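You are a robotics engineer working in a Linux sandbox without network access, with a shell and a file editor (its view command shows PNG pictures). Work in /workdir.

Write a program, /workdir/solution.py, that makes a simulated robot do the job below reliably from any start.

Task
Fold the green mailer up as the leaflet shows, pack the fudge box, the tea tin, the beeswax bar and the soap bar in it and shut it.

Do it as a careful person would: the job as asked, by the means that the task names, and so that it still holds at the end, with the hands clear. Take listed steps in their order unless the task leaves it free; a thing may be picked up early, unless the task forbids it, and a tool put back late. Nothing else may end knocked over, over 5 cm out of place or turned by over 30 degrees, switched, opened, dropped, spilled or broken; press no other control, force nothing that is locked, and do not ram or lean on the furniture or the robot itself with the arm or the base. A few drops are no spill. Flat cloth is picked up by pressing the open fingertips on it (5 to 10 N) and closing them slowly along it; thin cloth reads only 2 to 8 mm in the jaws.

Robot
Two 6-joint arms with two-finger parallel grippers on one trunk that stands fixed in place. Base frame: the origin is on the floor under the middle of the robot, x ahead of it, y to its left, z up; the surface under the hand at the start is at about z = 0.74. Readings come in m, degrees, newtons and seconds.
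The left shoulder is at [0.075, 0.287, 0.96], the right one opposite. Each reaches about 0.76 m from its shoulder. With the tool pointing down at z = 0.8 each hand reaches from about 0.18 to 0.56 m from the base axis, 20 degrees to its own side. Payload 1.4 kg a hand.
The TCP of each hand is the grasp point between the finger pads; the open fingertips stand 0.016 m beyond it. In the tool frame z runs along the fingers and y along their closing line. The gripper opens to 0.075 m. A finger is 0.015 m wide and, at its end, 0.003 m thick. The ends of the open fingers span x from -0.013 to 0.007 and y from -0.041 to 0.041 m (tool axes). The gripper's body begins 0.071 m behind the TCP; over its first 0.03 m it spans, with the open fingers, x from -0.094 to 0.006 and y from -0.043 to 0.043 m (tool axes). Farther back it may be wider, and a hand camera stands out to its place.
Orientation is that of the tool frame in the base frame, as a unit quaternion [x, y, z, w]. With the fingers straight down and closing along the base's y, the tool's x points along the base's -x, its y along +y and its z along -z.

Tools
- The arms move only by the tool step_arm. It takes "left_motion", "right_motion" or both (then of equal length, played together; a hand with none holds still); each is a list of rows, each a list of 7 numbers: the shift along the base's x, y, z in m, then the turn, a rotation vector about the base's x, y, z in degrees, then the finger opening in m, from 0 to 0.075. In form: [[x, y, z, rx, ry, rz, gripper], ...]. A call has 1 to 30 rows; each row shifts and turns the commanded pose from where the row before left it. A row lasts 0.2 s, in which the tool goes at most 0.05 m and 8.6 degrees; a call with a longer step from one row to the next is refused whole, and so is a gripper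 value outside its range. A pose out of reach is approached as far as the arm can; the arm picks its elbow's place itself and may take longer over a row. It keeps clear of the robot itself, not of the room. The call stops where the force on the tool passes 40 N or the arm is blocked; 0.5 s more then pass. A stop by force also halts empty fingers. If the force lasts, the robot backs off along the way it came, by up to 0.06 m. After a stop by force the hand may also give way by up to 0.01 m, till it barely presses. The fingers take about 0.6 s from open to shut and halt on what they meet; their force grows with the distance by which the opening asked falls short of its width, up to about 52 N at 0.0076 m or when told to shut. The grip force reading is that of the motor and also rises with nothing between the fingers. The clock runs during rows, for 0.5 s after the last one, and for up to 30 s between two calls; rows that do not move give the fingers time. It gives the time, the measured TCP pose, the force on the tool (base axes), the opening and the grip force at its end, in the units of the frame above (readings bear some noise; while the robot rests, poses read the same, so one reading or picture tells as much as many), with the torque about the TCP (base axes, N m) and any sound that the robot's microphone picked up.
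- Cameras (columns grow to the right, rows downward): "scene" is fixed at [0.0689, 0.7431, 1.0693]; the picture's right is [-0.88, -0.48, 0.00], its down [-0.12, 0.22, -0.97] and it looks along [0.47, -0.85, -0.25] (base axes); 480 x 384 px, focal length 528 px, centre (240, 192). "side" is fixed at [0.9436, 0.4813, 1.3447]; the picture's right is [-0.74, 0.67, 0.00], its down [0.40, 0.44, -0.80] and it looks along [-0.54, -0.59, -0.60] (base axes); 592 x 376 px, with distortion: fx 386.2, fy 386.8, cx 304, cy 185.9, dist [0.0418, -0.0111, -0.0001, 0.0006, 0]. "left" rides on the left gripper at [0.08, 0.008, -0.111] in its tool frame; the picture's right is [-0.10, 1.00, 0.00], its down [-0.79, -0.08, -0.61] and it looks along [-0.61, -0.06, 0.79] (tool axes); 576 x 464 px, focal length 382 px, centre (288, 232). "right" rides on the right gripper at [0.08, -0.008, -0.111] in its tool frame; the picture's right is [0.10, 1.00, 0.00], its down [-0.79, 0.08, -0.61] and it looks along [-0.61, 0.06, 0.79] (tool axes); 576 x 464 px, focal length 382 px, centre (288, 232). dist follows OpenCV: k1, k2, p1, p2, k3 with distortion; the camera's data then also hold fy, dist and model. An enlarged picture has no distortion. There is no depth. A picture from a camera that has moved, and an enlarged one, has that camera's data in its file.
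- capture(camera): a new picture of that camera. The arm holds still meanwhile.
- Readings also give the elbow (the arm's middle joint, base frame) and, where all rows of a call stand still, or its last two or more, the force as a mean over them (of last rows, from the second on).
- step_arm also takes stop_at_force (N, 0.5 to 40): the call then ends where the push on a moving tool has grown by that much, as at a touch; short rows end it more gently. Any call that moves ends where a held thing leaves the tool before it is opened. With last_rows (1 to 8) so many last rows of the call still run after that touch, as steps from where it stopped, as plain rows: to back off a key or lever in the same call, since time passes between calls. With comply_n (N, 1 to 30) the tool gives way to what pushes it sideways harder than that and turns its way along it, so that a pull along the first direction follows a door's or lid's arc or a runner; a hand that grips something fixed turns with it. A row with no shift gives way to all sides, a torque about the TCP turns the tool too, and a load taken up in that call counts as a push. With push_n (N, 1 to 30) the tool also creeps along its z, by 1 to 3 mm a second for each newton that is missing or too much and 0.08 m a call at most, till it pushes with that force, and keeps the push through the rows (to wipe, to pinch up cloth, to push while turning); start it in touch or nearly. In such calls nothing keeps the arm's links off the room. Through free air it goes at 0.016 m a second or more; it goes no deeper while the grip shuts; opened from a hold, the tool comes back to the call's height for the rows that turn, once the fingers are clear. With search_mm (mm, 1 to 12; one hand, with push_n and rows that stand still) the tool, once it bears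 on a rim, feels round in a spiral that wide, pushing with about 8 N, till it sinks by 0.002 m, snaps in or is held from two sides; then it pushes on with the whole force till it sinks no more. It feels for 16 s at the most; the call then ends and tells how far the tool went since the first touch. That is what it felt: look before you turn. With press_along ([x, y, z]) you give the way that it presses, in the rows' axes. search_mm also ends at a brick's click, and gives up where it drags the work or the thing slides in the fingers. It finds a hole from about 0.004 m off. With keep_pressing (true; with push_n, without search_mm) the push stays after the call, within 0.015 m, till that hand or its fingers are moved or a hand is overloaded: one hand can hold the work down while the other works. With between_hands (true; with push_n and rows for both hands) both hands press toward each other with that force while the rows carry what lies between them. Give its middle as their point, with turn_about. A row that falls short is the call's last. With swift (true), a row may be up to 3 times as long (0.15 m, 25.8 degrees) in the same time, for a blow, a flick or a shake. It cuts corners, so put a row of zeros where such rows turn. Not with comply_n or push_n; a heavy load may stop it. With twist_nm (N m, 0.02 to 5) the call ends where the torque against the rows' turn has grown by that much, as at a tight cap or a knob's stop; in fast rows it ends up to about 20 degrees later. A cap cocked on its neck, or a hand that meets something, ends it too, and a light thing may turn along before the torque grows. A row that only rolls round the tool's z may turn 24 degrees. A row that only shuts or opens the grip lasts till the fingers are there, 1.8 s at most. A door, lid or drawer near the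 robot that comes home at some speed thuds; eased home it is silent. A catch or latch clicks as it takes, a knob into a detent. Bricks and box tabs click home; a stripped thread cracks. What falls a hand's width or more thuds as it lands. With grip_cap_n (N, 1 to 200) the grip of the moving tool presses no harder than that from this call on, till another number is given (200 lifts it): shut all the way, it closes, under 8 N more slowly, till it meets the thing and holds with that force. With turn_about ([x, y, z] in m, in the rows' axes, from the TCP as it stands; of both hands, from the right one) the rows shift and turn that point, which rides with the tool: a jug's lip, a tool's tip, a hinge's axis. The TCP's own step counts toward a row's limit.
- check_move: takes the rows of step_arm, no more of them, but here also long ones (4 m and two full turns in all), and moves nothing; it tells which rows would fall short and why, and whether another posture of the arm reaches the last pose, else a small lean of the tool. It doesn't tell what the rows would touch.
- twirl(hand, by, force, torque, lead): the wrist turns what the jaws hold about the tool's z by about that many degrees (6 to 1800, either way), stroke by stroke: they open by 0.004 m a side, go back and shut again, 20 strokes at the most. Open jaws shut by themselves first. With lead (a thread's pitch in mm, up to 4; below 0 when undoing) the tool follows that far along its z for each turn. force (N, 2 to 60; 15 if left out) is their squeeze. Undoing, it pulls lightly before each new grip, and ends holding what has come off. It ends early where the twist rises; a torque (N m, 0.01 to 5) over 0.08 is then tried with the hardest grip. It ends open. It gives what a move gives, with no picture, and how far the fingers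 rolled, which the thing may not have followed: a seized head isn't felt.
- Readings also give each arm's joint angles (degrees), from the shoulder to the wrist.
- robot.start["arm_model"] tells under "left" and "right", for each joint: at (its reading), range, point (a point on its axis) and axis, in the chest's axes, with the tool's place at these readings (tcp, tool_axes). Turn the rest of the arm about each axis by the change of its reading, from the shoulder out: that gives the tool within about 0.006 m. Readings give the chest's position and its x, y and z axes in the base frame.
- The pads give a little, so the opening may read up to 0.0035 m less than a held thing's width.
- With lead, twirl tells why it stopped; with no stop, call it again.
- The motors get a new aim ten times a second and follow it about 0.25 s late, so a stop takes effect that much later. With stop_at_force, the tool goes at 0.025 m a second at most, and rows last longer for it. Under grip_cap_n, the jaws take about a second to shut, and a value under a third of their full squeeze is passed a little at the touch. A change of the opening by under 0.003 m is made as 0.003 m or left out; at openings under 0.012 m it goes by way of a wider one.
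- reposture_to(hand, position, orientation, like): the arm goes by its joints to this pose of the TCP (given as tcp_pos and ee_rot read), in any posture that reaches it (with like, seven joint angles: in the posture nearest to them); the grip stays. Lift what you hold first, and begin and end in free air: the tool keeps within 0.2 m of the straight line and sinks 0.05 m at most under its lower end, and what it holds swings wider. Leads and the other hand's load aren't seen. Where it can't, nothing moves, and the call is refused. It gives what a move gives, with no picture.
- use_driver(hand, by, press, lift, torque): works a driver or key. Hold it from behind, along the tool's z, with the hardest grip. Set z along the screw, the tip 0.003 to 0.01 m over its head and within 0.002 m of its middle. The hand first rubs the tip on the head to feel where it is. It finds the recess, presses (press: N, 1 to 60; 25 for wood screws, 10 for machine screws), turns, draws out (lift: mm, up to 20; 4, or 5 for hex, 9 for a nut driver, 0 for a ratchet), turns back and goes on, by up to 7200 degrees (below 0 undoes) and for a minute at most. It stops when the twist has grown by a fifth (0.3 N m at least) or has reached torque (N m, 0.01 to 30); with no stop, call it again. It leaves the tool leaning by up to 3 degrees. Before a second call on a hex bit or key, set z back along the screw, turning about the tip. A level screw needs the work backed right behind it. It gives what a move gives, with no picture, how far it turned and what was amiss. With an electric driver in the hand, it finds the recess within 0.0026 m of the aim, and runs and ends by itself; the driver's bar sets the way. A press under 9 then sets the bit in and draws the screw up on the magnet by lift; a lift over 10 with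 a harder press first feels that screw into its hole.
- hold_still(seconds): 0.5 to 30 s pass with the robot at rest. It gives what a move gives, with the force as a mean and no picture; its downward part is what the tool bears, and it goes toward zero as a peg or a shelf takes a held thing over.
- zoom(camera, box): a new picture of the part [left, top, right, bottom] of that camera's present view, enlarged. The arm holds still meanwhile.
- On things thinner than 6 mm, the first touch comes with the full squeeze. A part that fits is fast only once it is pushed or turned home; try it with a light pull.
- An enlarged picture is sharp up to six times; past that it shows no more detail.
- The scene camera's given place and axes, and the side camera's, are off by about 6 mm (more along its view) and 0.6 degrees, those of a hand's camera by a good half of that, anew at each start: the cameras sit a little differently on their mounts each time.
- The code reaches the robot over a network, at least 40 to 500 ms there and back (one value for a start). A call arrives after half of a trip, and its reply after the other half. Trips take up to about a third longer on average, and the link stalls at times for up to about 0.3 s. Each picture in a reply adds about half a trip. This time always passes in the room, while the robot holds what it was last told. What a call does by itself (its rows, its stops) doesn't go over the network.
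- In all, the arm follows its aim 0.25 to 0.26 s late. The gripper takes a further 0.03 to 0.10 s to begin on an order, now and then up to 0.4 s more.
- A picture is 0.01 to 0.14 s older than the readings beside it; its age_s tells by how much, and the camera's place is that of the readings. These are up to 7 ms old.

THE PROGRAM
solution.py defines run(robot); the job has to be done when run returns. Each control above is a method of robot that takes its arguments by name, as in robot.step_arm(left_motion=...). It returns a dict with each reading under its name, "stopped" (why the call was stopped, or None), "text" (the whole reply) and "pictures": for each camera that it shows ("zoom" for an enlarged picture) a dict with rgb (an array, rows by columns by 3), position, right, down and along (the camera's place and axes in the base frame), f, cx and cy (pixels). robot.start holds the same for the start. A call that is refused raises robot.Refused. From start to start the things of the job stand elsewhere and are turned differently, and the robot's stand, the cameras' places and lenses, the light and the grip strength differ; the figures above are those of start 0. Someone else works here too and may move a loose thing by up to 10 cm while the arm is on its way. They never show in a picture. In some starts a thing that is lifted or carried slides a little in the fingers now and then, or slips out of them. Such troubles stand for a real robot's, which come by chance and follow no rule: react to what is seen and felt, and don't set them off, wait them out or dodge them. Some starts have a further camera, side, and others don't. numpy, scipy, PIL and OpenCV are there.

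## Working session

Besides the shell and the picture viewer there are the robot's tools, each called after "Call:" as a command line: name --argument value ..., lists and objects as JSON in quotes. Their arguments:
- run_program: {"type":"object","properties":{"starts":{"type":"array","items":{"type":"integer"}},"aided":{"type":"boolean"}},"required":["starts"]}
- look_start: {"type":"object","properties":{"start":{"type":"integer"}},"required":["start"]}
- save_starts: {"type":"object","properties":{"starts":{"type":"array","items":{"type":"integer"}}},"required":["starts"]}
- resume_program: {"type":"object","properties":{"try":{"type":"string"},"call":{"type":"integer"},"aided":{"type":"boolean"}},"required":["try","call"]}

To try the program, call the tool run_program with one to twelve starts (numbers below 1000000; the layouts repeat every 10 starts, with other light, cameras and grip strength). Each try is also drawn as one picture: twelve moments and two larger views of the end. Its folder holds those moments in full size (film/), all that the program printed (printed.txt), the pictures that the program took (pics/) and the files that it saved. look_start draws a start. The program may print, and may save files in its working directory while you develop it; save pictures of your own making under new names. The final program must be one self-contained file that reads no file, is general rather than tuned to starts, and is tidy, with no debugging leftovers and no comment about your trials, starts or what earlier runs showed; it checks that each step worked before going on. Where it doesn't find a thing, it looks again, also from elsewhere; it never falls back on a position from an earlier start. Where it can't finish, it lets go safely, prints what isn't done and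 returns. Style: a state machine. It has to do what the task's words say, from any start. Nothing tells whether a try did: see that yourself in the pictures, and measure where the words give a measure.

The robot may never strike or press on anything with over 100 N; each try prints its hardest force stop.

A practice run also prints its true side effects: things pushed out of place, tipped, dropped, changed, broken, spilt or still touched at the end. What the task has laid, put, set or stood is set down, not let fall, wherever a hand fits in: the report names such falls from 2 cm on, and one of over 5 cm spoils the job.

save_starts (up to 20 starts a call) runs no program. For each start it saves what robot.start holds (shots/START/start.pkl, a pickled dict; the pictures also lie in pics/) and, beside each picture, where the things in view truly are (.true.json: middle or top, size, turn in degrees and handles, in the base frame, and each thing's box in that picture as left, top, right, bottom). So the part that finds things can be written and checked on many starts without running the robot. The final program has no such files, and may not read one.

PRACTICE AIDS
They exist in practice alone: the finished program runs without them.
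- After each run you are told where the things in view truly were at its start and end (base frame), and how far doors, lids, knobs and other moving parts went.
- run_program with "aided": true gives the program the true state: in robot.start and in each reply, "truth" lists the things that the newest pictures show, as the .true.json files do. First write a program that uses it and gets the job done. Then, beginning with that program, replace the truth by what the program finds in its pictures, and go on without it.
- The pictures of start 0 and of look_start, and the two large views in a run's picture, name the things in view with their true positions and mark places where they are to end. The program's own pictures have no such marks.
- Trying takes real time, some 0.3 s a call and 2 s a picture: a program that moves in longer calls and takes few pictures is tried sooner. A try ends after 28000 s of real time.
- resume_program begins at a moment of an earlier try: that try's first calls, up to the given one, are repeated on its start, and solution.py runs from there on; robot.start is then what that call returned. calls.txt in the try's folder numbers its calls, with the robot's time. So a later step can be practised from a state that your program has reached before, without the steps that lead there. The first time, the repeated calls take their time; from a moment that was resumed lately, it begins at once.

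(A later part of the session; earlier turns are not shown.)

```bash
cd /workdir/dev; cat h_fold.py
```

```text
# ---------------------------------------------------------------- folding
# Poses are given in mm and degrees for the right hand, and are mirrored for the left one.

WORKPLACE = Frame((0.38, 0, TABLE), turn(Z, -90))


def posed(mailer, arm, x, y, z, heading, lean, bank):
    """A fingertip frame in the mailer's frame; heading 0 is toward the lid."""
    s = -arm.side
    return mailer.frame @ Frame(vec(s * x, y, z) * MM, aim(90 + s * heading, lean, s * bank))


def by_finger(frame, side, gap):
    """The frame that puts the finger on tool side `side` where `frame` is."""
    return frame @ Frame((0, -side * gap / 2, 0))


def pinching(mailer, arm, angle, along, out, lean, grip, moment=0.0, down=0.0):
    """A pinch on the front wall, which stands at `angle`; it turns the wall with `moment` and presses its crease down."""
    flap = mailer.flap("front", angle)
    frame = flap @ Frame((-arm.side * along * MM, out * MM, 0), turn(X, -90) @ aim(90 - 90 * arm.side, lean))
    axis = np.cross(*flap.axes.T[1:])
    lever = flap.origin - frame.origin
    return Stop(frame, grip, -down * Z, moment * axis + np.cross(lever - axis * (lever @ axis), -down * Z))


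def loaded(frame, grip, force, moments):
    """A stop that exerts `force`, and the least torque with which each of the flaps' creases gets its moment."""
    axes = np.array([np.cross(*flap.axes.T[1:]) for flap, _ in moments])
    missing = [moment - axis @ np.cross(frame.origin - flap.origin, force) for axis, (flap, moment) in zip(axes, moments)]
    return Stop(frame, grip, force, np.linalg.lstsq(axes, missing, rcond=None)[0])


# How an ear is pinched to overfold its wall: the place on it, the tool's slant, the ear's angle by the wall's.
EAR_GRIPS = {"front": ((37, 25), 39, ([52, 75, 95, 120, 145, 162], [30, 10, -2, -13, -26, -42])),
             "back": ((38, 41), 31, ([25, 50, 70, 92, 120, 152], [66, 60, 30, -8, -14, -17]))}


# The hand's heading, lean and bank while it pushes an ear, by the ear's angle.
EAR_PUSHES = {"front": ([-8, 70, 145], [(-72, 0, 30), (-69, -21, 23), (-63, -32, 20)]),
              "back": ([25, 85, 145], [(-4, -12, 52), (-11, 22, 54), (-10, 41, 35)])}


# The way of the finger that rolls an inner wall: the roll, its reach along the wall, the hand's bank, its offset, its force.
ROLL = [(62, 38, 42, 3, 1.7), (85, 38, 30, 2, 2), (105, 38, 20, 2, 2.3), (122, 38, 12, 1, 2.5), (138, 46, 8, 1, 2.7),
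        (152, 54, 5, 0, 2.5), (162, 56, 3, 0, 1.5)]


def ear_pinch(mailer, arm, wall, grip, moment=0.0, down=0.0, bend=None):
    (up, out), slant, bends = EAR_GRIPS[wall]
    name, side = f"{arm.name} {wall} ear", mailer.flap(wall)
    angle = np.degrees(np.arctan2(side.axes[2, 1], side.axes[2, 2]))
    bend = np.interp(angle, *bends) if bend is None else bend
    ear = mailer.flap(name, bend)
    frame = ear @ Frame((up * MM, out * MM, 0), turn(X, -90) @ turn(Y, slant) @ aim(0))
    inward = -unit(mailer.flap(wall, 0).axes[:, 1] * (X + Y))
    push = min(down * np.interp(angle, [110, 135], [0.2, 0]), moment / (up * MM)) * inward - down * Z
    stop = loaded(frame, grip, push, [(side, moment), (ear, np.sign(bend) * resistance("ear", abs(bend)) * (down > 0))])
    stop.mailer = mailer.bent({name: bend})
    return stop


class Folder:
    """The hands' work on the mailer, and what is known of its state."""

    def __init__(self, rig, mailer):
        self.rig, self.mailer = rig, mailer

    def lookout(self, arm):
        return Stop(Frame((0.33, arm.side * 0.27, HIGH), aim(-arm.side * 70, 14)), OPEN)

    def observe(self, doubts=(), cameras=SIDE, rocking=False):
        """Bring the mailer's state up to date from new pictures; where they do not fit, search for it round about."""
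        rig = self.rig
        views = [rig.look(rig.arms[name]) if name in SIDE else rig.watch(name, self.mailer.corners()) for name in cameras]
        frames = [view.frame for view in views]
        found = refit(views, self.mailer, doubts, rocking)
        if found[1] < 0.42:
            for view, frame in zip(views, frames):
                view.frame = frame
            elsewhere = search_mailer(views + [rig.watch(name) for name in rig.fixed], self.mailer)
            found = max(found, refit(views, elsewhere, doubts, rocking), key=lambda result: result[1])
        if found[1] < 0.2:
            raise Trouble("the mailer is not to be made out")
        self.mailer = found[0]

    def stand_back(self):
        self.rig.travel({arm: self.lookout(arm) for arm in self.rig.arms.values()}, rest=3)

    def survey(self, doubts=(), cameras=SIDE, rocking=False):
        self.stand_back()
        self.observe(doubts, cameras, rocking)

    def hold(self, arm, x, y, heading, lean, bank, force=20, over=0.07):
        """Press the mailer on the table with the shut fingertips."""
        frame = posed(self.mailer.rocked(0), arm, x, y, 3, heading, lean, bank) @ Frame((-0.006 * np.sign(lean), 0, 0))
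        spot = Stop(frame, SHUT)
        self.rig.travel({arm: raised(spot, over)})
        self.rig.move({arm: raised(spot, 0.01)}, 0.15)
        self.rig.settle(arm, within=0.003)
        self.rig.move({arm: Stop(frame, SHUT, -2 * Z)}, 0.03)
        self.rig.move({arm: Stop(frame, SHUT, -force * Z)}, 0.08)

    def let_go(self, arm, height=0.07):
        spot = Stop(arm.goal)
        self.rig.move({arm: [spot, raised(spot, 0.01), raised(spot, height)]}, 0.15, rest=0)

    def lift_front(self, under):
        """Swing the floor up by the front edge, which then stays in the air.

        With `under` the finger tries to get below the edge, as it can where that is raised or juts over the table.
        """
        rig, arm, mailer, start = self.rig, self.rig.right, self.mailer.rocked(0), max(self.mailer.tilt, 0)
        hinge, along, bias = mailer.frame @ vec(0.062, BACK_Y, 0), mailer.frame.axes[:, 0], np.zeros(3)

        def edge(angle, off=0.0, inward=0.0, lift=0.0, down=0.0):
            flap = mailer.rocked(angle).bent({"front": max(0.4 * min(angle, 15), mailer.angles["front"])}).flap("front")
            point = flap @ vec(0.062, WALL + off, -CARD / 2)
            radial = unit(point - hinge)
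            axes = mailer.flap("front", 0).axes @ turn(X, -14 if under else min(1.2 * angle, 14) - 3.5) @ aim(180)
            force = -inward * (radial + 0.3 * along) + lift * np.cross(radial, along) - down * Z
            return Stop(by_finger(Frame(point + bias + 0.007 * under * axes[:, 2], axes), -1, OPEN), OPEN, force)

        rig.move({arm: [raised(edge(start, 0.008), height) for height in (0.05, 0.014)]}, 0.15, rest=3)
        rig.settle(arm, within=0.002)
        if under:
            rig.move({arm: edge(start, 0.008)}, 0.04, rest=2)
            under = arm.tip.origin[2] < arm.goal.origin[2] + 0.003
        if under:
            rig.move({arm: [edge(start), edge(start, 0, 5)]}, 0.06)
        else:
            start = 0
            rig.move({arm: edge(0, 0.006, down=2)}, 0.03)
            bias = (arm.tip.origin - arm.goal.origin) * Z
            rig.move({arm: [edge(0, -0.002, down=1.5), edge(0, 0, 5, down=2), edge(0, 0, 5, down=15), edge(0, 0, 8, down=15)]}, 0.06)
        inward = 6 if under else 8
        rig.move({arm: [edge(angle, 0, inward, 2.4 * min(1, angle / 14)) for angle in np.linspace(start, 36, 8)]}, 0.1)
        rig.move({arm: [edge(30, 0, inward, 1.2), edge(25, 0, inward, 1.2), edge(19, 0, 5), edge(18), edge(18, 0.012)]}, 0.08)
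        self.mailer = mailer.rocked(10).bent({"back": 10})

    def beside_front(self, height):
        """The open hand, slanted for pinching the front wall, with its lower finger just beyond the edge."""
        mailer = self.mailer.rocked(0)
        axes = pinching(mailer, self.rig.right, 70, 65, 0, 33, OPEN).frame.axes
        return Stop(by_finger(Frame(mailer.frame @ vec(0.065, FRONT_Y - WALL - 0.011, height), axes), 1, OPEN), OPEN)

    def start_front(self):
        """Hold the back wall down, get the front edge off the table and fold the front wall as far as one hand can."""
        rig = self.rig
        self.hold(rig.left, 50, 109, 90, 35, 0)
        for under in (True, True, False, True, None):
            rig.move({rig.right: self.beside_front(0.07)}, 0.2, rest=3)
            self.observe((), ("right", "scene"), rocking=True)
            if (self.mailer.flap("front") @ vec(0, WALL, 0))[2] > TABLE + 0.025:
                return self.fold_front()
            if under is not None:
                self.lift_front(under)
        raise Trouble("the front edge does not come up")

    def fold_front(self, lift=62, most=130):
        """Pinch the front wall, crease the back wall by swinging the floor up, then overfold the front wall."""
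        rig, arm = self.rig, self.rig.right
        mailer = self.mailer.rocked(0)

        def pinch(angle, out, grip, moment=0.0, down=0.0):
            return pinching(mailer, arm, angle, 65, out, 33, grip, moment, down)

        def lifted(tilt, angle=45, most=0):
            state, moment = mailer.rocked(tilt), resistance("front", angle, 62)
            force = state.frame.axes @ vec(0, 3 * (not most), (resistance("back", tilt, most) - moment) / (2 * BACK_Y))
            return loaded(pinching(state, arm, angle, 65, 30, 33, SHUT).frame, SHUT, force, [(state.flap("front"), moment)])

        rig.move({arm: [self.beside_front(0.04), self.beside_front(0.012)]}, 0.1)
        rig.settle(arm, within=0.002)
        rig.move({arm: [pinch(62, 30, 0.06), pinch(62, 30, 0.025)]}, 0.08)
        rig.move({arm: pinch(62, 30, SHUT, 0.35, 5)}, 0.08, rest=3)
        rig.move({arm: [lifted(20, 55), lifted(35, 48), lifted(48), lifted(lift)]}, 0.1, rest=2)
        rig.move({arm: [lifted(45, most=lift), lifted(springback(lift), most=lift)]}, 0.1)
        self.let_go(rig.left)
        rig.move({rig.left: self.lookout(rig.left)}, 0.25)
        rig.move({arm: [lifted(12, 52, lift), pinch(62, 30, SHUT, 0.35, 5)]}, 0.1)
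        rig.move({arm: [pinch(angle, 30, SHUT, min(0.8, angle / 120), min(16, angle / 6)) for angle in np.linspace(70, most, 6)]}, 0.1, rest=2)
        rest = most - 46
        rig.move({arm: [pinch(rest + 25, 30, SHUT, 0.45, 12), pinch(rest + 10, 30, SHUT, 0.2, 7), pinch(rest, 30, SHUT, 0, 2)]}, 0.1)
        rig.move({arm: pinch(rest, 30, 0.04)}, 0.1, rest=3)
        rig.move({arm: [pinch(rest, 90, 0.04), raised(pinch(rest, 90, 0.04), 0.06)]}, 0.15, rest=0)
        self.mailer = mailer.bent({"front": rest, "back": springback(lift) - 7})

    def take_front_ears(self):
        rig, mailer, spots = self.rig, self.mailer, {}
        for arm in rig.arms.values():
            frame, ear = ear_pinch(mailer, arm, "front", OPEN).frame, mailer.flap(arm.name + " front ear")
            spots[arm] = Stop(frame.shifted(ear.axes[:, 2] * (ear.axes[:, 2] @ (ear.origin - frame.origin))), 0.05)
        rig.pinch(spots)
        rig.move({arm: ear_pinch(mailer, arm, "front", SHUT) for arm in spots}, 0.05)

    def take_back_ears(self):
        """Squeeze the two ears by their edges so that they bend up, then pinch them."""
        rig, mailer, arms = self.rig, self.mailer, self.rig.arms.values()
        bias = {arm: np.zeros(3) for arm in arms}

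        def scoop(arm, bend, off=0.0, force=0.0, gap=0.06, down=0.0):
            name, pinch = arm.name + " back ear", ear_pinch(mailer, arm, "back", gap)
            inward, axes = pinch.mailer.flap(name).axes[:, 2], pinch.frame.axes
            low, edge = (mailer.flap(name, angle) @ vec(0.04, 0.061 + off, -CARD / 2) for angle in (0, bend))
            depth = min((low[2] - TABLE - 0.002) / -axes[2, 2], 0.02)
            stop = Stop(Frame(edge + gap / 2 * inward + depth * axes[:, 2] + bias[arm], axes), gap,
                        -force * mailer.flap(name, 0).axes[:, 1] - down * Z)
            stop.mailer = mailer.bent({name: bend})
            return stop

        rig.travel({arm: Stop(scoop(arm, 0, 0.02).frame.shifted(vec(-0.04, 0, 0.05)), 0.06) for arm in arms})
        rig.move({arm: raised(scoop(arm, 0, 0.012), 0.012) for arm in arms}, 0.1, rest=2)
        rig.settle(*arms, within=0.002)
        rig.move({arm: [scoop(arm, 0, 0.01), scoop(arm, 0, 0.01, down=3)] for arm in arms}, 0.04, rest=2)
        bias = {arm: (arm.tip.origin - arm.goal.origin) * Z for arm in arms}
        rig.move({arm: [scoop(arm, 0, 0.01, down=1), scoop(arm, 0, 0, 1, down=1), scoop(arm, 0, 0, 3, down=1)] for arm in arms}, 0.05)
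        rig.move({arm: [scoop(arm, bend, 0, 3) for bend in (10, 20, 30)] for arm in arms}, 0.08)
        rig.move({arm: [scoop(arm, bend, 0, 2.5) for bend in (38, 46, 54)] for arm in arms}, 0.06)
        rig.move({arm: scoop(arm, 62, 0, 2, 0.014) for arm in arms}, 0.03)
        rig.move({arm: ear_pinch(mailer, arm, "back", 0.014, down=1) for arm in arms}, 0.04, rest=2)
        rig.move({arm: ear_pinch(mailer, arm, "back", SHUT) for arm in arms}, 0.05, rest=3)
        rig.check_pinch(*arms)

    def overfold(self, wall, start, most=156):
        """With both ears pinched: fold a wall nearly flat, so that it springs back to upright."""
        rig, mailer, arms = self.rig, self.mailer.rocked(0), self.rig.arms.values()
        before, rest = mailer.angles[wall] / 0.565 + 8, 88 if wall == "front" else 94
        downs = [2, 5, 10, 14, 15] if wall == "front" else [1, 2, 3, 8, 14]
        placed = Mailer(WORKPLACE, mailer.angles)

        def pinch(arm, angle, before, rock=0, firm=1.0):
            down = 0 if rock else np.interp(angle, [23, 60, 90, 120, 162], downs) * firm
            stop = ear_pinch(mailer.rocked(rock).bent({wall: angle}), arm, wall, SHUT, resistance(wall, angle, before) / 2, down)
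            if wall == "back" and before < 150:
                stop.frame = stop.frame.shifted(np.interp(angle, [60, 80, 105, 125], [0, 0.012, 0.012, 0]) * Z)
            return stop

        for way in (*start, [(0, 105), (0, 120)], [(0, 135), (0, 145)], [(0, most)]):
            rig.move({arm: [pinch(arm, angle, before, rock) for rock, angle in way] for arm in arms}, 0.1, rest=2)
            mailer = placed if way is start[0] and wall == "back" else mailer
        rig.move({arm: [pinch(arm, angle, 164) for angle in (148, 135, 120, 105)] + [pinch(arm, rest, 164, firm=0.3)] for arm in arms}, 0.1, rest=2)
        mailer = placed
        rig.move({arm: pinch(arm, rest, 164, firm=0.05) for arm in arms}, 0.05, rest=2)
        self.mailer = mailer.bent({wall: 88})
        if wall == "back":
            rig.move({arm: [ear_pinch(mailer.bent({wall: 78}), arm, wall, SHUT, bend=bend) for bend in (10, 35, 60, 30)] for arm in arms}, 0.12)
            self.mailer = mailer.bent({wall: 84, "left back ear": 28, "right back ear": 28})
        self.drop_ears()

    def drop_ears(self):
        spots = {arm: Stop(arm.goal, 0.03) for arm in self.rig.arms.values()}
        self.rig.move(spots, 0.05, rest=3)
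        self.rig.move({arm: [withdrawn(spot, 0.045), raised(withdrawn(spot, 0.05), 0.04)] for arm, spot in spots.items()}, 0.1, rest=0)

    def raise_front(self):
        self.take_front_ears()
        self.overfold("front", [[(max(-self.mailer.tilt, 0) / 2, 75), (0, 82), (0, 92)]])

    def raise_back(self):
        self.take_back_ears()
        self.overfold("back", [[(0, 35), (0, 50)], [(0, 60), (0, 70)], [(0, 81), (0, 92)]])

    def fold_ear(self, arm, wall, most=145):
        """Push an ear round with the shut fingertips, so far that it stays turned in."""
        rig, mailer, name = self.rig, self.mailer.rocked(0), f"{arm.name} {wall} ear"
        angles, attitudes = EAR_PUSHES[wall]

        def push(angle, off=0.0, before=0):
            flap, attitude = mailer.flap(name, angle), [np.interp(angle, angles, v) for v in zip(*attitudes)]
            frame = Frame(flap @ vec(0.026, 0.047, -0.006 - off), posed(mailer, arm, 0, 0, 0, *attitude).axes)
            stop = Stop(frame, SHUT, (off == 0) * 0.4 * resistance("ear", angle, before) / 0.047 * flap.axes[:, 2])
            stop.mailer = mailer.bent({name: angle})
            return stop

        now, rest = mailer.angles[name], springback(most)
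        rig.travel({arm: raised(withdrawn(push(now, 0.015), 0.06), 0.03)})
        rig.move({arm: withdrawn(push(now, 0.012), 0.04)}, 0.15, rest=2)
        rig.settle(arm, within=0.003)
        rig.move({arm: push(now, 0.008)}, 0.08)
        for part in np.linspace(now, most, 9).reshape(3, 3):
            rig.move({arm: [push(angle, before=now / 0.565 + 8) for angle in part]}, 0.1)
        rig.move({arm: [push(angle, before=most) for angle in np.linspace(most, rest, 5)] + [push(rest - 5, 0.01)]}, 0.1)
        rig.move({arm: raised(withdrawn(push(rest - 5, 0.012), 0.06), 0.05)}, 0.15, rest=0)
        self.mailer = mailer.bent({name: rest})

    def fold_ears(self, arm, walls):
        other = self.rig.other(arm)
        self.hold(other, 38, 8, 90, 25, -10, 18, 0.1)
        for wall in walls:
            self.fold_ear(arm, wall)
        self.rig.travel({arm: self.lookout(arm)})
        self.let_go(other, 0.1)

    def curled(self, arm, outer, roll):
        """The mailer with an outer wall at an angle, and its inner wall rolled over it by another."""
        top = np.interp(roll, [0, 20, 110, 180], [0, 10, 100, 90])
        return self.mailer.rocked(0).bent({arm.name + " outer": outer, arm.name + " top": top, arm.name + " inner": roll - top})

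    def rolling(self, arm, outer, roll, reach=45, bank=45.0, off=0.0, force=0.0, tilt=0.0, along=-8, clear=5):
        """One fingertip `reach` along a side flap's inner wall, on its outer face; the other stays `clear` of the outer wall."""
        mailer = self.curled(arm, outer, roll).rocked(tilt)
        flap, axes = mailer.flap(arm.name + " inner"), mailer.flap(arm.name + " outer", 0).axes @ turn(X, -bank)
        tip, push = flap @ vec(along * MM, reach * MM, -CARD / 2 - off * MM), force * flap.axes[:, 2]
        gap = max(SIDE_X + CARD / 2 + clear * MM - abs((mailer.frame.inverse() @ tip)[0]), 0) / np.cos(np.radians(bank))
        frame = Frame(tip + gap / 2 * axes[:, 1], axes @ aim(0, 24))
        stop = Stop(frame, gap, push, np.cross(tip - frame.origin, push))
        stop.mailer = mailer
        return stop

    def front_pinch(self, arm, grip, angle=85, tilt=0.0, down=0.0):
        stop = pinching(self.mailer.rocked(tilt), arm, angle, 55, 38, 25, grip, 0.012 * down * (angle > 88), down)
        stop.mailer = self.mailer.rocked(tilt).bent({"front": angle})
        return stop

    def raise_side(self, arm, tilt=25):
        """Tilt the mailer by its front wall with the other hand, put a finger under the side flap and swing that up."""
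        rig, other = self.rig, self.rig.other(arm)

        def under(reach, off, outer=0, tilt=tilt, along=-25):
            return self.rolling(arm, outer, outer, reach, off=off, tilt=tilt, along=along)

        def held(angle=85, tilt=0.0, down=0.0):
            return self.front_pinch(other, SHUT, angle, tilt, down)

        rig.travel({arm: raised(under(95, 0), 0.06)})
        rig.pinch({other: self.front_pinch(other, 0.04, self.mailer.angles["front"])})
        rig.move({arm: under(90, 8)}, 0.15, rest=2)
        rig.settle(arm, within=0.003)
        rig.move({other: [held(86, tilt / 2), held(87, tilt)]}, 0.08, rest=2)
        rig.move({arm: [under(75, 28), under(40, 28)]}, 0.08)
        rig.move({other: [held(86, tilt / 2), held(), held(down=10)],
                  arm: [under(39, 22, 6, tilt / 2, -20), under(37, 15, 12, 0, -15), under(37, 12, 14, 0, -15)]}, 0.06, rest=2)
        rig.move({arm: [self.rolling(arm, outer, 16, 35, off=4, force=1.2) for outer in (30, 45)]}, 0.08)
        rig.move({other: [held(88, down=11), held(91, down=12)],
                  arm: [self.rolling(arm, outer, 16, 38, off=4, force=1.2) for outer in (60, 75)]}, 0.08)
        rig.move({arm: self.rolling(arm, 87, 18, 38, off=3, force=1.2)}, 0.08)
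        self.mailer = self.mailer.bent({"front": 89})

    def lower_side(self, arm):
        """Let a side flap sink back; it stays off the table."""
        rig = self.rig
        rig.move({arm: [self.rolling(arm, 65, 10, 44, off=4), self.rolling(arm, 45, 5, 44, off=6), self.rolling(arm, 30, 0, 50, off=12),
                        self.rolling(arm, 30, 0, 85, off=15)]}, 0.1, rest=0)
        self.mailer = self.curled(arm, 38, 5)

    def back_pinch(self, arm, grip, wall=92, ear=90, down=0.0, clear=False):
        mailer = self.mailer.rocked(0).bent({"back": wall, arm.name + " back ear": ear})
        frame = mailer.flap(arm.name + " back ear") @ Frame((0.039, 0.046, 0), turn(X, -90) @ turn(Y, 52) @ aim(0))
        stop = loaded(frame, grip, -down * Z, [(mailer.flap("back"), 0.03)]) if clear else Stop(frame, grip, -down * Z)
        stop.mailer = mailer
        return stop

    def hold_back_wall(self, arm):
        """Pull the back wall upright by an ear, and press that ear on the floor."""
        rig, wall, ear = self.rig, self.mailer.angles["back"], self.mailer.angles[arm.name + " back ear"]
        rig.pinch({arm: self.back_pinch(arm, 0.04, wall, ear)}, rise=0.02)
        rig.move({arm: [self.back_pinch(arm, SHUT, (wall + 90) / 2, (ear + 90) / 2, 1), self.back_pinch(arm, SHUT, down=2),
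                        self.back_pinch(arm, SHUT, down=12)]}, 0.08, rest=2)
        self.mailer = self.mailer.bent({"back": 88, arm.name + " back ear": 90})

    def begin_roll(self, arm):
        """Swing the outer wall up against the ears and start the inner wall over it."""
        self.rig.move({arm: [self.rolling(arm, outer, roll, 38, 45, 3, force) for outer, roll, force in
                             ((50, 10, 0.7), (70, 16, 1), (88, 22, 1.2), (90, 42, 1.4))]}, 0.08)

    def end_roll(self, arm):
        """Roll the inner wall down, squeeze the double wall at its foot, and stroke the tabs into their slots."""
        rig = self.rig
        rig.move({arm: [self.rolling(arm, 90, *pose) for pose in ROLL]}, 0.08)
        foot, clicks = self.rolling(arm, 90, 176, 56, 0).frame, rig.clicks
        for _ in range(3):
            rig.move({arm: Stop(foot, SHUT)}, rest=4, grip_cap_n=200)
            rig.move({arm: Stop(foot, SHUT)}, rest=2, grip_cap_n=10)
            rig.move({arm: [Stop(foot.shifted(-0.002 * Z), SHUT, -18 * Z)] * 3 + [Stop(foot, SHUT)]})
            if rig.clicks >= clicks + 2:
                break
        rig.move({arm: Stop(foot, 0.03)}, rest=2, grip_cap_n=200)
        rig.move({arm: withdrawn(Stop(foot, 0.03), 0.075)}, 0.12, rest=0)
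        self.mailer = self.curled(arm, 90, 180).bent({f"{arm.name} {wall} ear": 90 for wall in ("front", "back")})
        return rig.clicks >= clicks + 2

    def release(self, arm):
        """Unload a pinch, open it and draw the hand out."""
        spot = arm.goal
        self.rig.move({arm: Stop(spot, SHUT)}, rest=2)
        self.rig.move({arm: Stop(spot, 0.03)}, rest=3)
        self.rig.move({arm: raised(withdrawn(Stop(spot, 0.03), 0.045), 0.025)}, 0.15, rest=0)

    def square_up(self, place):
        """Slide the mailer to a place by its front wall."""
        arm = self.rig.left if self.mailer.frame.origin[1] + 0.002 * wrap(self.mailer.frame.yaw + 90) > 0 else self.rig.right
        angle = self.mailer.angles["front"]
        self.rig.pinch({arm: self.front_pinch(arm, 0.04, angle)})
        self.mailer = Mailer(place, self.mailer.angles)
        self.rig.move({arm: self.front_pinch(arm, SHUT, angle)}, 0.05, rest=2)
        self.release(arm)

    def roll_side(self, arm):
        """Raise a side's outer wall, roll its inner wall in and lock it; tells whether both tabs clicked."""
        rig, other = self.rig, self.rig.other(arm)
        if self.mailer.angles[other.name + " inner"] > 60:
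            self.raise_side(arm)
            rig.move({arm: self.rolling(arm, 90, 42, 38, 45, 3, 1.4), other: self.front_pinch(other, SHUT, 89, down=10)}, 0.08)
        else:
            if self.mailer.angles[arm.name + " outer"] < 25:
                self.raise_side(arm)
                self.lower_side(arm)
                self.release(other)
                self.survey((arm.name + " outer", "front", "back"))
            self.hold_back_wall(other)
            outer = self.mailer.angles[arm.name + " outer"] - 3
            rig.travel({arm: raised(self.rolling(arm, outer, 0, 85, off=15), 0.03)})
            rig.move({arm: [self.rolling(arm, outer, 0, 80, off=15), self.rolling(arm, outer, 0, 38, off=13)]}, 0.1, rest=2)
            self.begin_roll(arm)
            rig.move({other: self.back_pinch(other, SHUT, 88, down=5, clear=True)}, 0.08)
        locked = self.end_roll(arm)
        if self.mailer.angles[other.name + " inner"] < 60:
            rig.move({other: self.back_pinch(other, SHUT, 88, 78, down=6)}, 0.08)
        self.release(other)
        return locked
```

```bash
cd /workdir/dev; cat j_lid.py k_pack.py
```

```text
# ---------------------------------------------------------------- the lid

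class Closer(Folder):
    def tuck_pinch(self, arm, tuck, lid, grip, down=0.0, most=0):
        mailer = self.mailer.rocked(0).bent({"lid": lid, "tuck": tuck})
        flap, moment = mailer.flap("tuck"), resistance("tuck", tuck, most) / 2 * (down > 0)
        frame = flap @ Frame((-arm.side * 0.062, 0.036, 0), turn(X, -90) @ aim(90 - 90 * arm.side, 55))
        stop = loaded(frame, grip, mailer.frame.axes @ vec(0, max(moment - 0.1, 0) / 0.13, -down), [(flap, moment)])
        stop.mailer = mailer
        return stop

    def start_tuck(self):
        """Pinch the tuck flap and bend it forward, pressing down the lid so that the box stays put."""
        rig, arms, lid = self.rig, self.rig.arms.values(), self.mailer.angles["lid"]
        rig.pinch({arm: self.tuck_pinch(arm, 0, lid, 0.04) for arm in arms}, 0.02, 0.035, 0)
        for way in ([(8, 4), (20, 7)], [(35, 8), (50, 9)], [(70, 10)], [(85, 11)], [(98, 12)]):
            rig.move({arm: [self.tuck_pinch(arm, tuck, -3, SHUT, down) for tuck, down in way] for arm in arms}, 0.08, rest=2)
        rig.move({arm: [self.tuck_pinch(arm, tuck, -1, SHUT, down, 98) for tuck, down in ((80, 8), (65, 4), (52, 0.1))] for arm in arms}, 0.08, rest=2)
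        self.mailer = self.mailer.bent({"lid": 0, "tuck": 52})
        self.drop_ears()

    def straddling(self, name, angle, along, reach, bank, heading, lean, off=0.0, clear=0.0, force=0.0, down=0.0):
        """One fingertip on a lid flap's outer face, the other behind the lid."""
        mailer = self.mailer.rocked(0).bent({name: angle})
        flap, flush = mailer.flap(name), mailer.flap(name, 0)
        axes, push = flush.axes @ turn(X, -90 - bank), force * flap.axes[:, 2]
        tip = flap @ vec(along * MM, reach * MM, -CARD / 2 - off * MM)
        gap = max((flush.inverse() @ tip)[2] + CARD / 2 + clear * MM, 0) / np.cos(np.radians(bank))
        frame = Frame(tip - gap / 2 * (flush.axes @ turn(X, -bank))[:, 2], axes @ aim(heading, lean))
        stop = Stop(frame, gap, push - down * Z, np.cross(tip - frame.origin, push))
        stop.mailer = mailer
        return stop

    def wing_pinch(self, arm, angle, grip=SHUT, up=0.06):
        mailer = self.mailer.rocked(0).bent({arm.name + " wing": angle})
        stop = Stop(mailer.flap(arm.name + " wing") @ Frame((up, 0.033, 0), turn(X, -90) @ aim(0, -22)), grip)
        stop.mailer = mailer
        return stop

    def finish_tuck(self, most):
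        """Hold the lid up by a wing; push the tuck flap down and squeeze it nearly flat, so that it springs back to square."""
        rig, arm, other, now = self.rig, self.rig.right, self.rig.left, self.mailer.angles["tuck"]
        rig.pinch({other: self.wing_pinch(other, self.mailer.angles["left wing"], 0.04, 0.09)}, rise=0)
        self.mailer = self.mailer.bent({"lid": 0})
        backward = self.mailer.frame.axes[:, 1]

        def at(angle, reach, bank, off=0.0, clear=0.0, force=0.0, down=0.0):
            return self.straddling("tuck", angle, 20, reach, bank, 180, np.interp(angle, [92, 130], [52, 45]), off, clear, force, down)

        def prop(force):
            return Stop(self.wing_pinch(other, 0, SHUT, 0.09).frame, SHUT, force * backward - 2 * Z)

        rig.move({other: prop(0)}, 0.05)
        rig.travel({arm: raised(at(now, 40, 10, 15, 8), 0.02)})
        rig.move({arm: at(now, 42, 15, 12, 8)}, 0.1, rest=2)
        rig.settle(arm, within=0.003)
        for way, force in ((at(now, 44, 15, 0, 8, 0, 1), 1), (at(max(now, 70), 44, 18, 0, 8, 0, 3), 1.5), (at(85, 44, 20, 0, 6, 0, 4.5), 2),
                           (at(100, 44, 20, 0, 3, 0, 5), 1), (at(115, 44, 20, 0, 1, 0, 5), 0), (at(130, 44, 18, 0, 0, 0, 4), 0),
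                           (at(most, 45, 8, 0, 0, 0, 2), 0)):
            rig.move({arm: way, other: prop(force)}, 0.06, rest=2)
        rig.move({arm: [at(125, 44, 18, 0, 2), at(100, 42, 20, 0, 6), at(85, 42, 20, 8, 8)]}, 0.08)
        rig.move({arm: raised(at(85, 42, 12, 12, 8), 0.035)}, 0.12, rest=0)
        self.mailer = self.mailer.bent({"tuck": springback(most)})
        self.release(other)

    def start_wings(self, most=92):
        """Pinch both wings and turn them forward."""
        rig, arms, rest = self.rig, self.rig.arms.values(), springback(most)

        def turned(arm, angle, before=0):
            flap = self.mailer.rocked(0).flap(arm.name + " wing", angle)
            return loaded(self.wing_pinch(arm, angle).frame, SHUT, -1.5 * Z, [(flap, resistance("wing", angle, before))])

        rig.pinch({arm: self.wing_pinch(arm, self.mailer.angles[arm.name + " wing"], 0.04) for arm in arms}, rise=0)
        for angles in ((10, 30), (45, 60), (76, most)):
            rig.move({arm: [turned(arm, angle) for angle in angles] for arm in arms}, 0.1, rest=2)
        rig.move({arm: [turned(arm, angle, most) for angle in (76, 60, rest)] for arm in arms}, 0.1, rest=2)
        self.mailer = self.mailer.bent({arm.name + " wing": rest for arm in arms})
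        rig.move({arm: self.wing_pinch(arm, rest, 0.03) for arm in arms}, 0.05, rest=3)
        rig.move({arm: withdrawn(self.wing_pinch(arm, rest, 0.03), 0.07) for arm in arms}, 0.12, rest=0)

    def finish_wings(self, most=166):
        """Push both wings inward at once, and squeeze them toward the lid so that they spring back to square."""
        rig, arms = self.rig, self.rig.arms.values()

        def at(*poses):
            return {arm: [self.straddling(arm.name + " wing", angle, 72, reach, bank, 180, 35, *rest)
                          for angle, reach, bank, *rest in poses] for arm in arms}

        now = min(self.mailer.angles[arm.name + " wing"] for arm in arms)
        rig.travel({arm: way[0] for arm, way in at((now, 75, 8, 30, 8)).items()})
        rig.move(at((now, 40, 13, 10, 8)), 0.1, rest=2)
        rig.settle(*arms, within=0.003)
        for poses in ([(now, 42, 15, 1, 8), (65, 42, 18, 2, 6, 1)], [(82, 42, 20, 2, 5, 2)], [(100, 42, 20, 2, 3, 3)],
                      [(120, 43, 18, 1, 0, 2)], [(140, 45, 12, 0, 0, 1)], [(most, 46, 3, 0, -1)]):
            rig.move(at(*poses), 0.06, rest=2)
        rig.move(at((140, 45, 12, 0, 2), (115, 43, 18, 2, 4), (90, 42, 18, 4, 6), (85, 42, 14, 14, 8)), 0.08)
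        rig.move(at((85, 42, 8, 55, 8)), 0.12, rest=0)
        self.mailer = self.mailer.bent({arm.name + " wing": springback(most) for arm in arms})

    def shut_lid(self):
        """Hold the lid by its corner with the tuck flap squeezed in, swing it into the box and press it home."""
        rig, arm, start = self.rig, self.rig.right, self.mailer

        def corner(lid, tuck=113, bank=28, off=0.0, clear=0.0, down=2.5):
            self.mailer = start.bent({"lid": lid})
            return self.straddling("tuck", tuck, 20, 29, bank, 180, np.interp(lid, [5, 30], [52, 42]), off, clear, 0, down)

        def press(lid, bank, gap, down):
            mailer = start.rocked(0).bent({"lid": lid, "tuck": 95})
            flush = mailer.flap("tuck", 0)
            axes, tip = flush.axes @ turn(X, -90 - bank), flush @ vec(0.02, -0.027, -CARD / 2)
            stop = Stop(Frame(tip + gap / 2 * (flush.axes @ turn(X, -bank))[:, 2], axes @ aim(180, 42)), gap, -down * Z)
            stop.mailer = mailer
            return stop

        lid, tuck = start.angles["lid"], start.angles["tuck"]
        rig.travel({arm: raised(corner(lid, tuck, 12, 12, 8, 0), 0.03)})
        rig.move({arm: corner(lid, tuck, 18, 10, 8, 0)}, 0.1, rest=2)
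        rig.settle(arm, within=0.002)
        rig.move({arm: [corner(lid, tuck, 20, 0, 5, 0), corner(lid + 3, 106, 22, 0, 1, 2), corner(lid + 8, 113, 24)]}, 0.05, rest=2)
        for angles in ((20, 30), (40, 50), (58,), (65,), (71,)):
            if angles[0] > lid + 8:
                rig.move({arm: [corner(angle) for angle in angles]}, 0.06, rest=2)
        rig.move({arm: [press(73, 45, 0.04, 4), press(74, 65, 0.04, 4), press(75, 78, 0.03, 4)]}, 0.06, rest=2)
        for lid, gap, down in ((80, 0.014, 5), (85, 0.014, 7), (90, 0.014, 12), (90, 0.014, 20)):
            rig.move({arm: press(lid, lid + 6, gap, down)}, 0.05, rest=2)
        rig.move({arm: [press(90, 96, 0.014, 0), press(86, 92, 0.014, 0)]}, 0.05, rest=2)
        rig.move({arm: raised(press(86, 92, 0.014, 0), 0.08)}, 0.1, rest=0)
        self.mailer = start.bent({"lid": 90, "tuck": 90})


# ---------------------------------------------------------------- handling the goods

GOODS_GRIP = 10
GRIP_DEPTH = 0.009
# Where the left hand looks over the table from: x, y, heading and lean.
SCAN = [(0.31, 0.2, 0, 10), (0.42, 0.33, 0, 14), (0.33, 0.42, 65, 0), (0.31, 0.36, 0, -12), (0.33, 0.27, -70, 6)]


class Packer:
    """The hands' work on the goods."""

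    def __init__(self, rig):
        self.rig, self.goods, self.scans = rig, list_goods(), 0
        self.bare = self.holding = None
        self.hand = 1

    def scan(self, goods):
        """Look over the whole table, each time from a little elsewhere, for goods and for bare places."""
        rig, arms, views = self.rig, self.rig.arms.values(), []
        shift, self.scans = (0, 1, -1)[self.scans % 3], self.scans + 1
        for x, y, heading, lean in SCAN:
            rig.travel({arm: Stop(Frame((x, arm.side * (y + 0.02 * shift), HIGH), aim(arm.side * (heading + 15 * shift), lean)), SHUT)
                        for arm in arms}, rest=3)
            views += [rig.look(arm) for arm in arms]
        self.bare = bare_table(views)
        for good in sorted(goods, key=lambda good: not good.solid):
            good.frame = good.sight(views, self.goods)
        for good in self.goods:
            if good.frame and not good.packed:
                self.bare |= self.distances(good.frame) < np.linalg.norm(good.size) / 2 + 0.012

    @staticmethod
    def distances(frame):
        return np.linalg.norm((table_grid(CELL) - frame.origin)[..., :2], axis=-1)

    def room(self, good):
        """For each cell of the table's grid, how far it is from anything but the table and this good."""
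        free = self.bare.copy()
        for other in self.goods:
            if other is not good and other.frame:
                free &= self.distances(other.frame) > 0.045
        return cv2.distanceTransform(np.uint8(free), cv2.DIST_L2, 5) * CELL

    def arm_for(self, good):
        return self.rig.left if good.frame.origin[1] > 0 else self.rig.right

    def best_grip(self, good, packing):
        """The good's frame (of its two ways round), the lean and the bank that suit the arm best; None if none does."""
        arm, options = self.arm_for(good), []
        for frame in (good.frame, good.frame @ Frame(axes=turn(Z, 180))):
            for lean in [good.lean] if packing else range(-10, 45, 9):
                for bank in (0,) if packing else (0, -8, 8):
                    tip = frame @ good.hold(lean, bank)
                    comfort = min(arm.comfort(tip), arm.comfort(tip.shifted(0.05 * Z)), 8)
                    if comfort > 3:
                        options.append((comfort - 0.03 * abs(lean - 15) - 0.3 * abs(bank), frame, lean, bank))
        return max(options, key=lambda option: option[0])[1:] if options else None

    def is_parked(self, good):
        """Whether it lies clear of the folding, and so that it can be taken for packing."""
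        return abs(good.frame.origin[1]) > 0.375 and self.best_grip(good, True) is not None

    def parking_place(self, good, lean):
        arm, grid, room = self.arm_for(good), table_grid(CELL), self.room(good)
        aside = grid[..., 1] * arm.side
        merit = np.minimum(room, 0.075) - 0.15 * np.hypot(grid[..., 0] - 0.36, 2 * (aside - 0.44))
        usable = (room > 0.045) & (aside > 0.385)
        for point in grid[usable][np.argsort(-merit[usable])][:600:10]:
            for heading in (0, 20, -20):
                frame = Frame(vec(*point[:2], TABLE), turn(Z, azimuth(point - arm.points[0]) + arm.side * heading))
                if min(arm.comfort(frame @ good.hold(slant)) for slant in (lean, good.lean)) > 8:
                    return frame
        raise Trouble(f"there is no free place for the {good.name}")

    def look_again(self, arm, good):
        """Find a good in the picture of a hand that is over it; tells whether it lies about where it was."""
        view, before = self.rig.look(arm), good.frame
        frame, clarity = good.locate(view, before, 0.02, 30)
        good.frame = frame if clarity > CLEARLY else good.sight([view], self.goods)
        if good.frame is None:
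            raise Trouble(f"the {good.name} is not where it was")
        step = good.frame.minus(before)
        return np.linalg.norm(step[:3]) < 0.015 and abs(step[5]) < 0.25

    def hover(self, arm, good, spot):
        """Bring a hand near a spot on a good and look; it rises again if the good is no longer there."""
        near = withdrawn(spot, 0.05)
        self.rig.travel({arm: raised(near, 0.04)})
        self.rig.move({arm: near}, 0.15, rest=3)
        if self.look_again(arm, good):
            return True
        self.rig.move({arm: raised(near, 0.04)}, rest=0)
        return False

    def pick(self, good, packing):
        """Take a good off the table; tells whether that could be done from where it lies now."""
        rig, arm, opening = self.rig, self.arm_for(good), min(good.size[1] + 0.022, OPEN)
        good.frame, lean, bank = self.best_grip(good, packing)
        spot = Stop(good.frame @ good.hold(lean, bank), OPEN)
        if not self.hover(arm, good, spot):
            return False
        spot = Stop(good.frame @ good.hold(lean, bank), opening)
        rig.move({arm: withdrawn(spot, 0.022)}, 0.1, rest=2)
        rig.settle(arm, within=0.0015)
        rig.move({arm: spot}, 0.06)
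        if arm.tip.origin[2] > spot.frame.origin[2] + 0.005:
            raise Trouble(f"a finger has landed on the {good.name}")
        rig.move({arm: Stop(spot.frame, SHUT)}, rest=6, grip_cap_n=GOODS_GRIP)
        self.holding = good, arm, good.hold(lean)
        self.check_grip()
        rig.move({arm: raised(Stop(spot.frame), 0.03)}, 0.08)
        self.check_grip()
        return True

    def check_grip(self):
        good, arm, _ = self.holding
        if abs(arm.gap - good.size[1]) > 0.006:
            raise Trouble(f"the {good.name} is not in the fingers")

    def put(self, frame, slide=0.0):
        good, arm, hold = self.holding
        rig, spot = self.rig, Stop(frame @ hold)
        rig.move({arm: raised(spot, 0.024)}, 0.12, rest=2)
        rig.settle(arm, within=0.0015)
        self.check_grip()
        rig.move({arm: [spot, Stop(spot.frame, None, -1.5 * Z)]}, 0.06, rest=2)
        if np.any(slide):
            frame, spot = frame.shifted(slide), Stop(spot.frame.shifted(slide))
            rig.move({arm: spot}, 0.04, rest=2)
        free = Stop(spot.frame, good.size[1] + 0.007)
        rig.move({arm: free}, rest=4)
        good.frame, self.holding = frame, None
        rig.move({arm: [withdrawn(free, 0.016), raised(withdrawn(free, 0.016), 0.07)]}, 0.12, rest=0, grip_cap_n=200)

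    def give_up_hold(self):
        """Set down a good that is still in the fingers; one that has left them has to be looked for."""
        if self.holding:
            good, arm, hold = self.holding
            place, good.frame = good.frame, None
            if abs(arm.gap - good.size[1]) < 0.006:
                self.rig.move({arm: raised(Stop(arm.goal), max(TABLE + 0.1 - arm.goal.origin[2], 0))})
                self.rig.travel({arm: raised(Stop(place @ hold), 0.09)})
                self.rig.resume(arm, 0)
                self.put(place)
            self.holding = None

    def park(self, good):
        """Move a good out of the way."""
        place = self.parking_place(good, self.best_grip(good, False)[1])
        if self.pick(good, False):
            _, arm, hold = self.holding
            self.rig.travel({arm: raised(Stop(place @ hold), 0.035)})
            self.put(place)

    def draw_in(self, good):
        """Slide a good that cannot be gripped where it lies toward the arm's easy reach, with the fingertips on its top."""
        rig, arm, room, grid = self.rig, self.arm_for(good), self.room(good), table_grid(CELL)

        def on_top(point, heading, force=(0, 0, 0)):
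            frame = arm.outreach(Frame(vec(*point[:2], TABLE + good.size[2]), aim(heading)))
            return Stop(frame.shifted(np.abs(frame.axes[2, :2]) @ (0.006, 0.003) * Z), SHUT, force)

        heading = min(azimuth(good.frame.origin - arm.points[0]) + vec(0, 50, -50, 95, -95),
                      key=lambda heading: on_top(good.frame.origin, heading).frame.axes[2, 2])
        if self.hover(arm, good, on_top(good.frame.origin, heading)):
            start, reach = good.frame.origin, np.linalg.norm((grid - arm.points[0])[..., :2], axis=-1)
            merit = (np.minimum(room, 0.06) - 0.25 * self.distances(good.frame) - np.maximum(reach - 0.46, 0)
                     - np.maximum(0.36 - grid[..., 0], 0) - (self.distances(good.frame) < 0.03))
            end = grid.reshape(-1, 3)[np.argmax(merit)]
            rig.move({arm: raised(on_top(start, heading), 0.01)}, 0.1, rest=2)
            rig.settle(arm, within=0.003)
            press = 2 * unit((end - start) * (X + Y)) - 6 * Z
            rig.move({arm: [on_top(start, heading, -6 * Z)] + [on_top(point, heading, press) for point in np.linspace(start, end, 5)]}, 0.06)
            last = on_top(end, heading)
            rig.move({arm: [last, raised(last, 0.01), withdrawn(last, 0.09)]}, 0.1, rest=3)
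            good.frame = good.frame.shifted((end - start) * (X + Y))
            self.look_again(arm, good)

    def slot(self, mailer, good):
        x, y, heading, bank = good.slot * vec(self.hand, 1, self.hand, self.hand)
        lift = CARD + good.size[1] / 2 * np.sin(np.radians(abs(bank)))
        return mailer.frame @ Frame((x * MM, y * MM, lift), turn(Z, 90 + heading) @ turn(X, bank))

    def pack(self, good, mailer):
        """Carry a good over the side wall and lay it in its slot."""
        if good is self.goods[0]:
            self.hand = -self.arm_for(good).side
        if self.pick(good, True):
            rig, (_, arm, hold), slot = self.rig, self.holding, self.slot(mailer.rocked(0), good)
            beside = Stop(Frame(mailer.frame @ vec(-arm.side * 0.2, -0.02, 0.04), slot.axes) @ hold)
            rig.travel({arm: beside})
            self.check_grip()
            rig.move({arm: [raised(beside, 0.045), raised(Stop(slot @ hold), 0.08)]}, 0.12, rest=0)
            self.put(slot, good.slide * mailer.frame.axes[:, 1])
            good.packed = True
```

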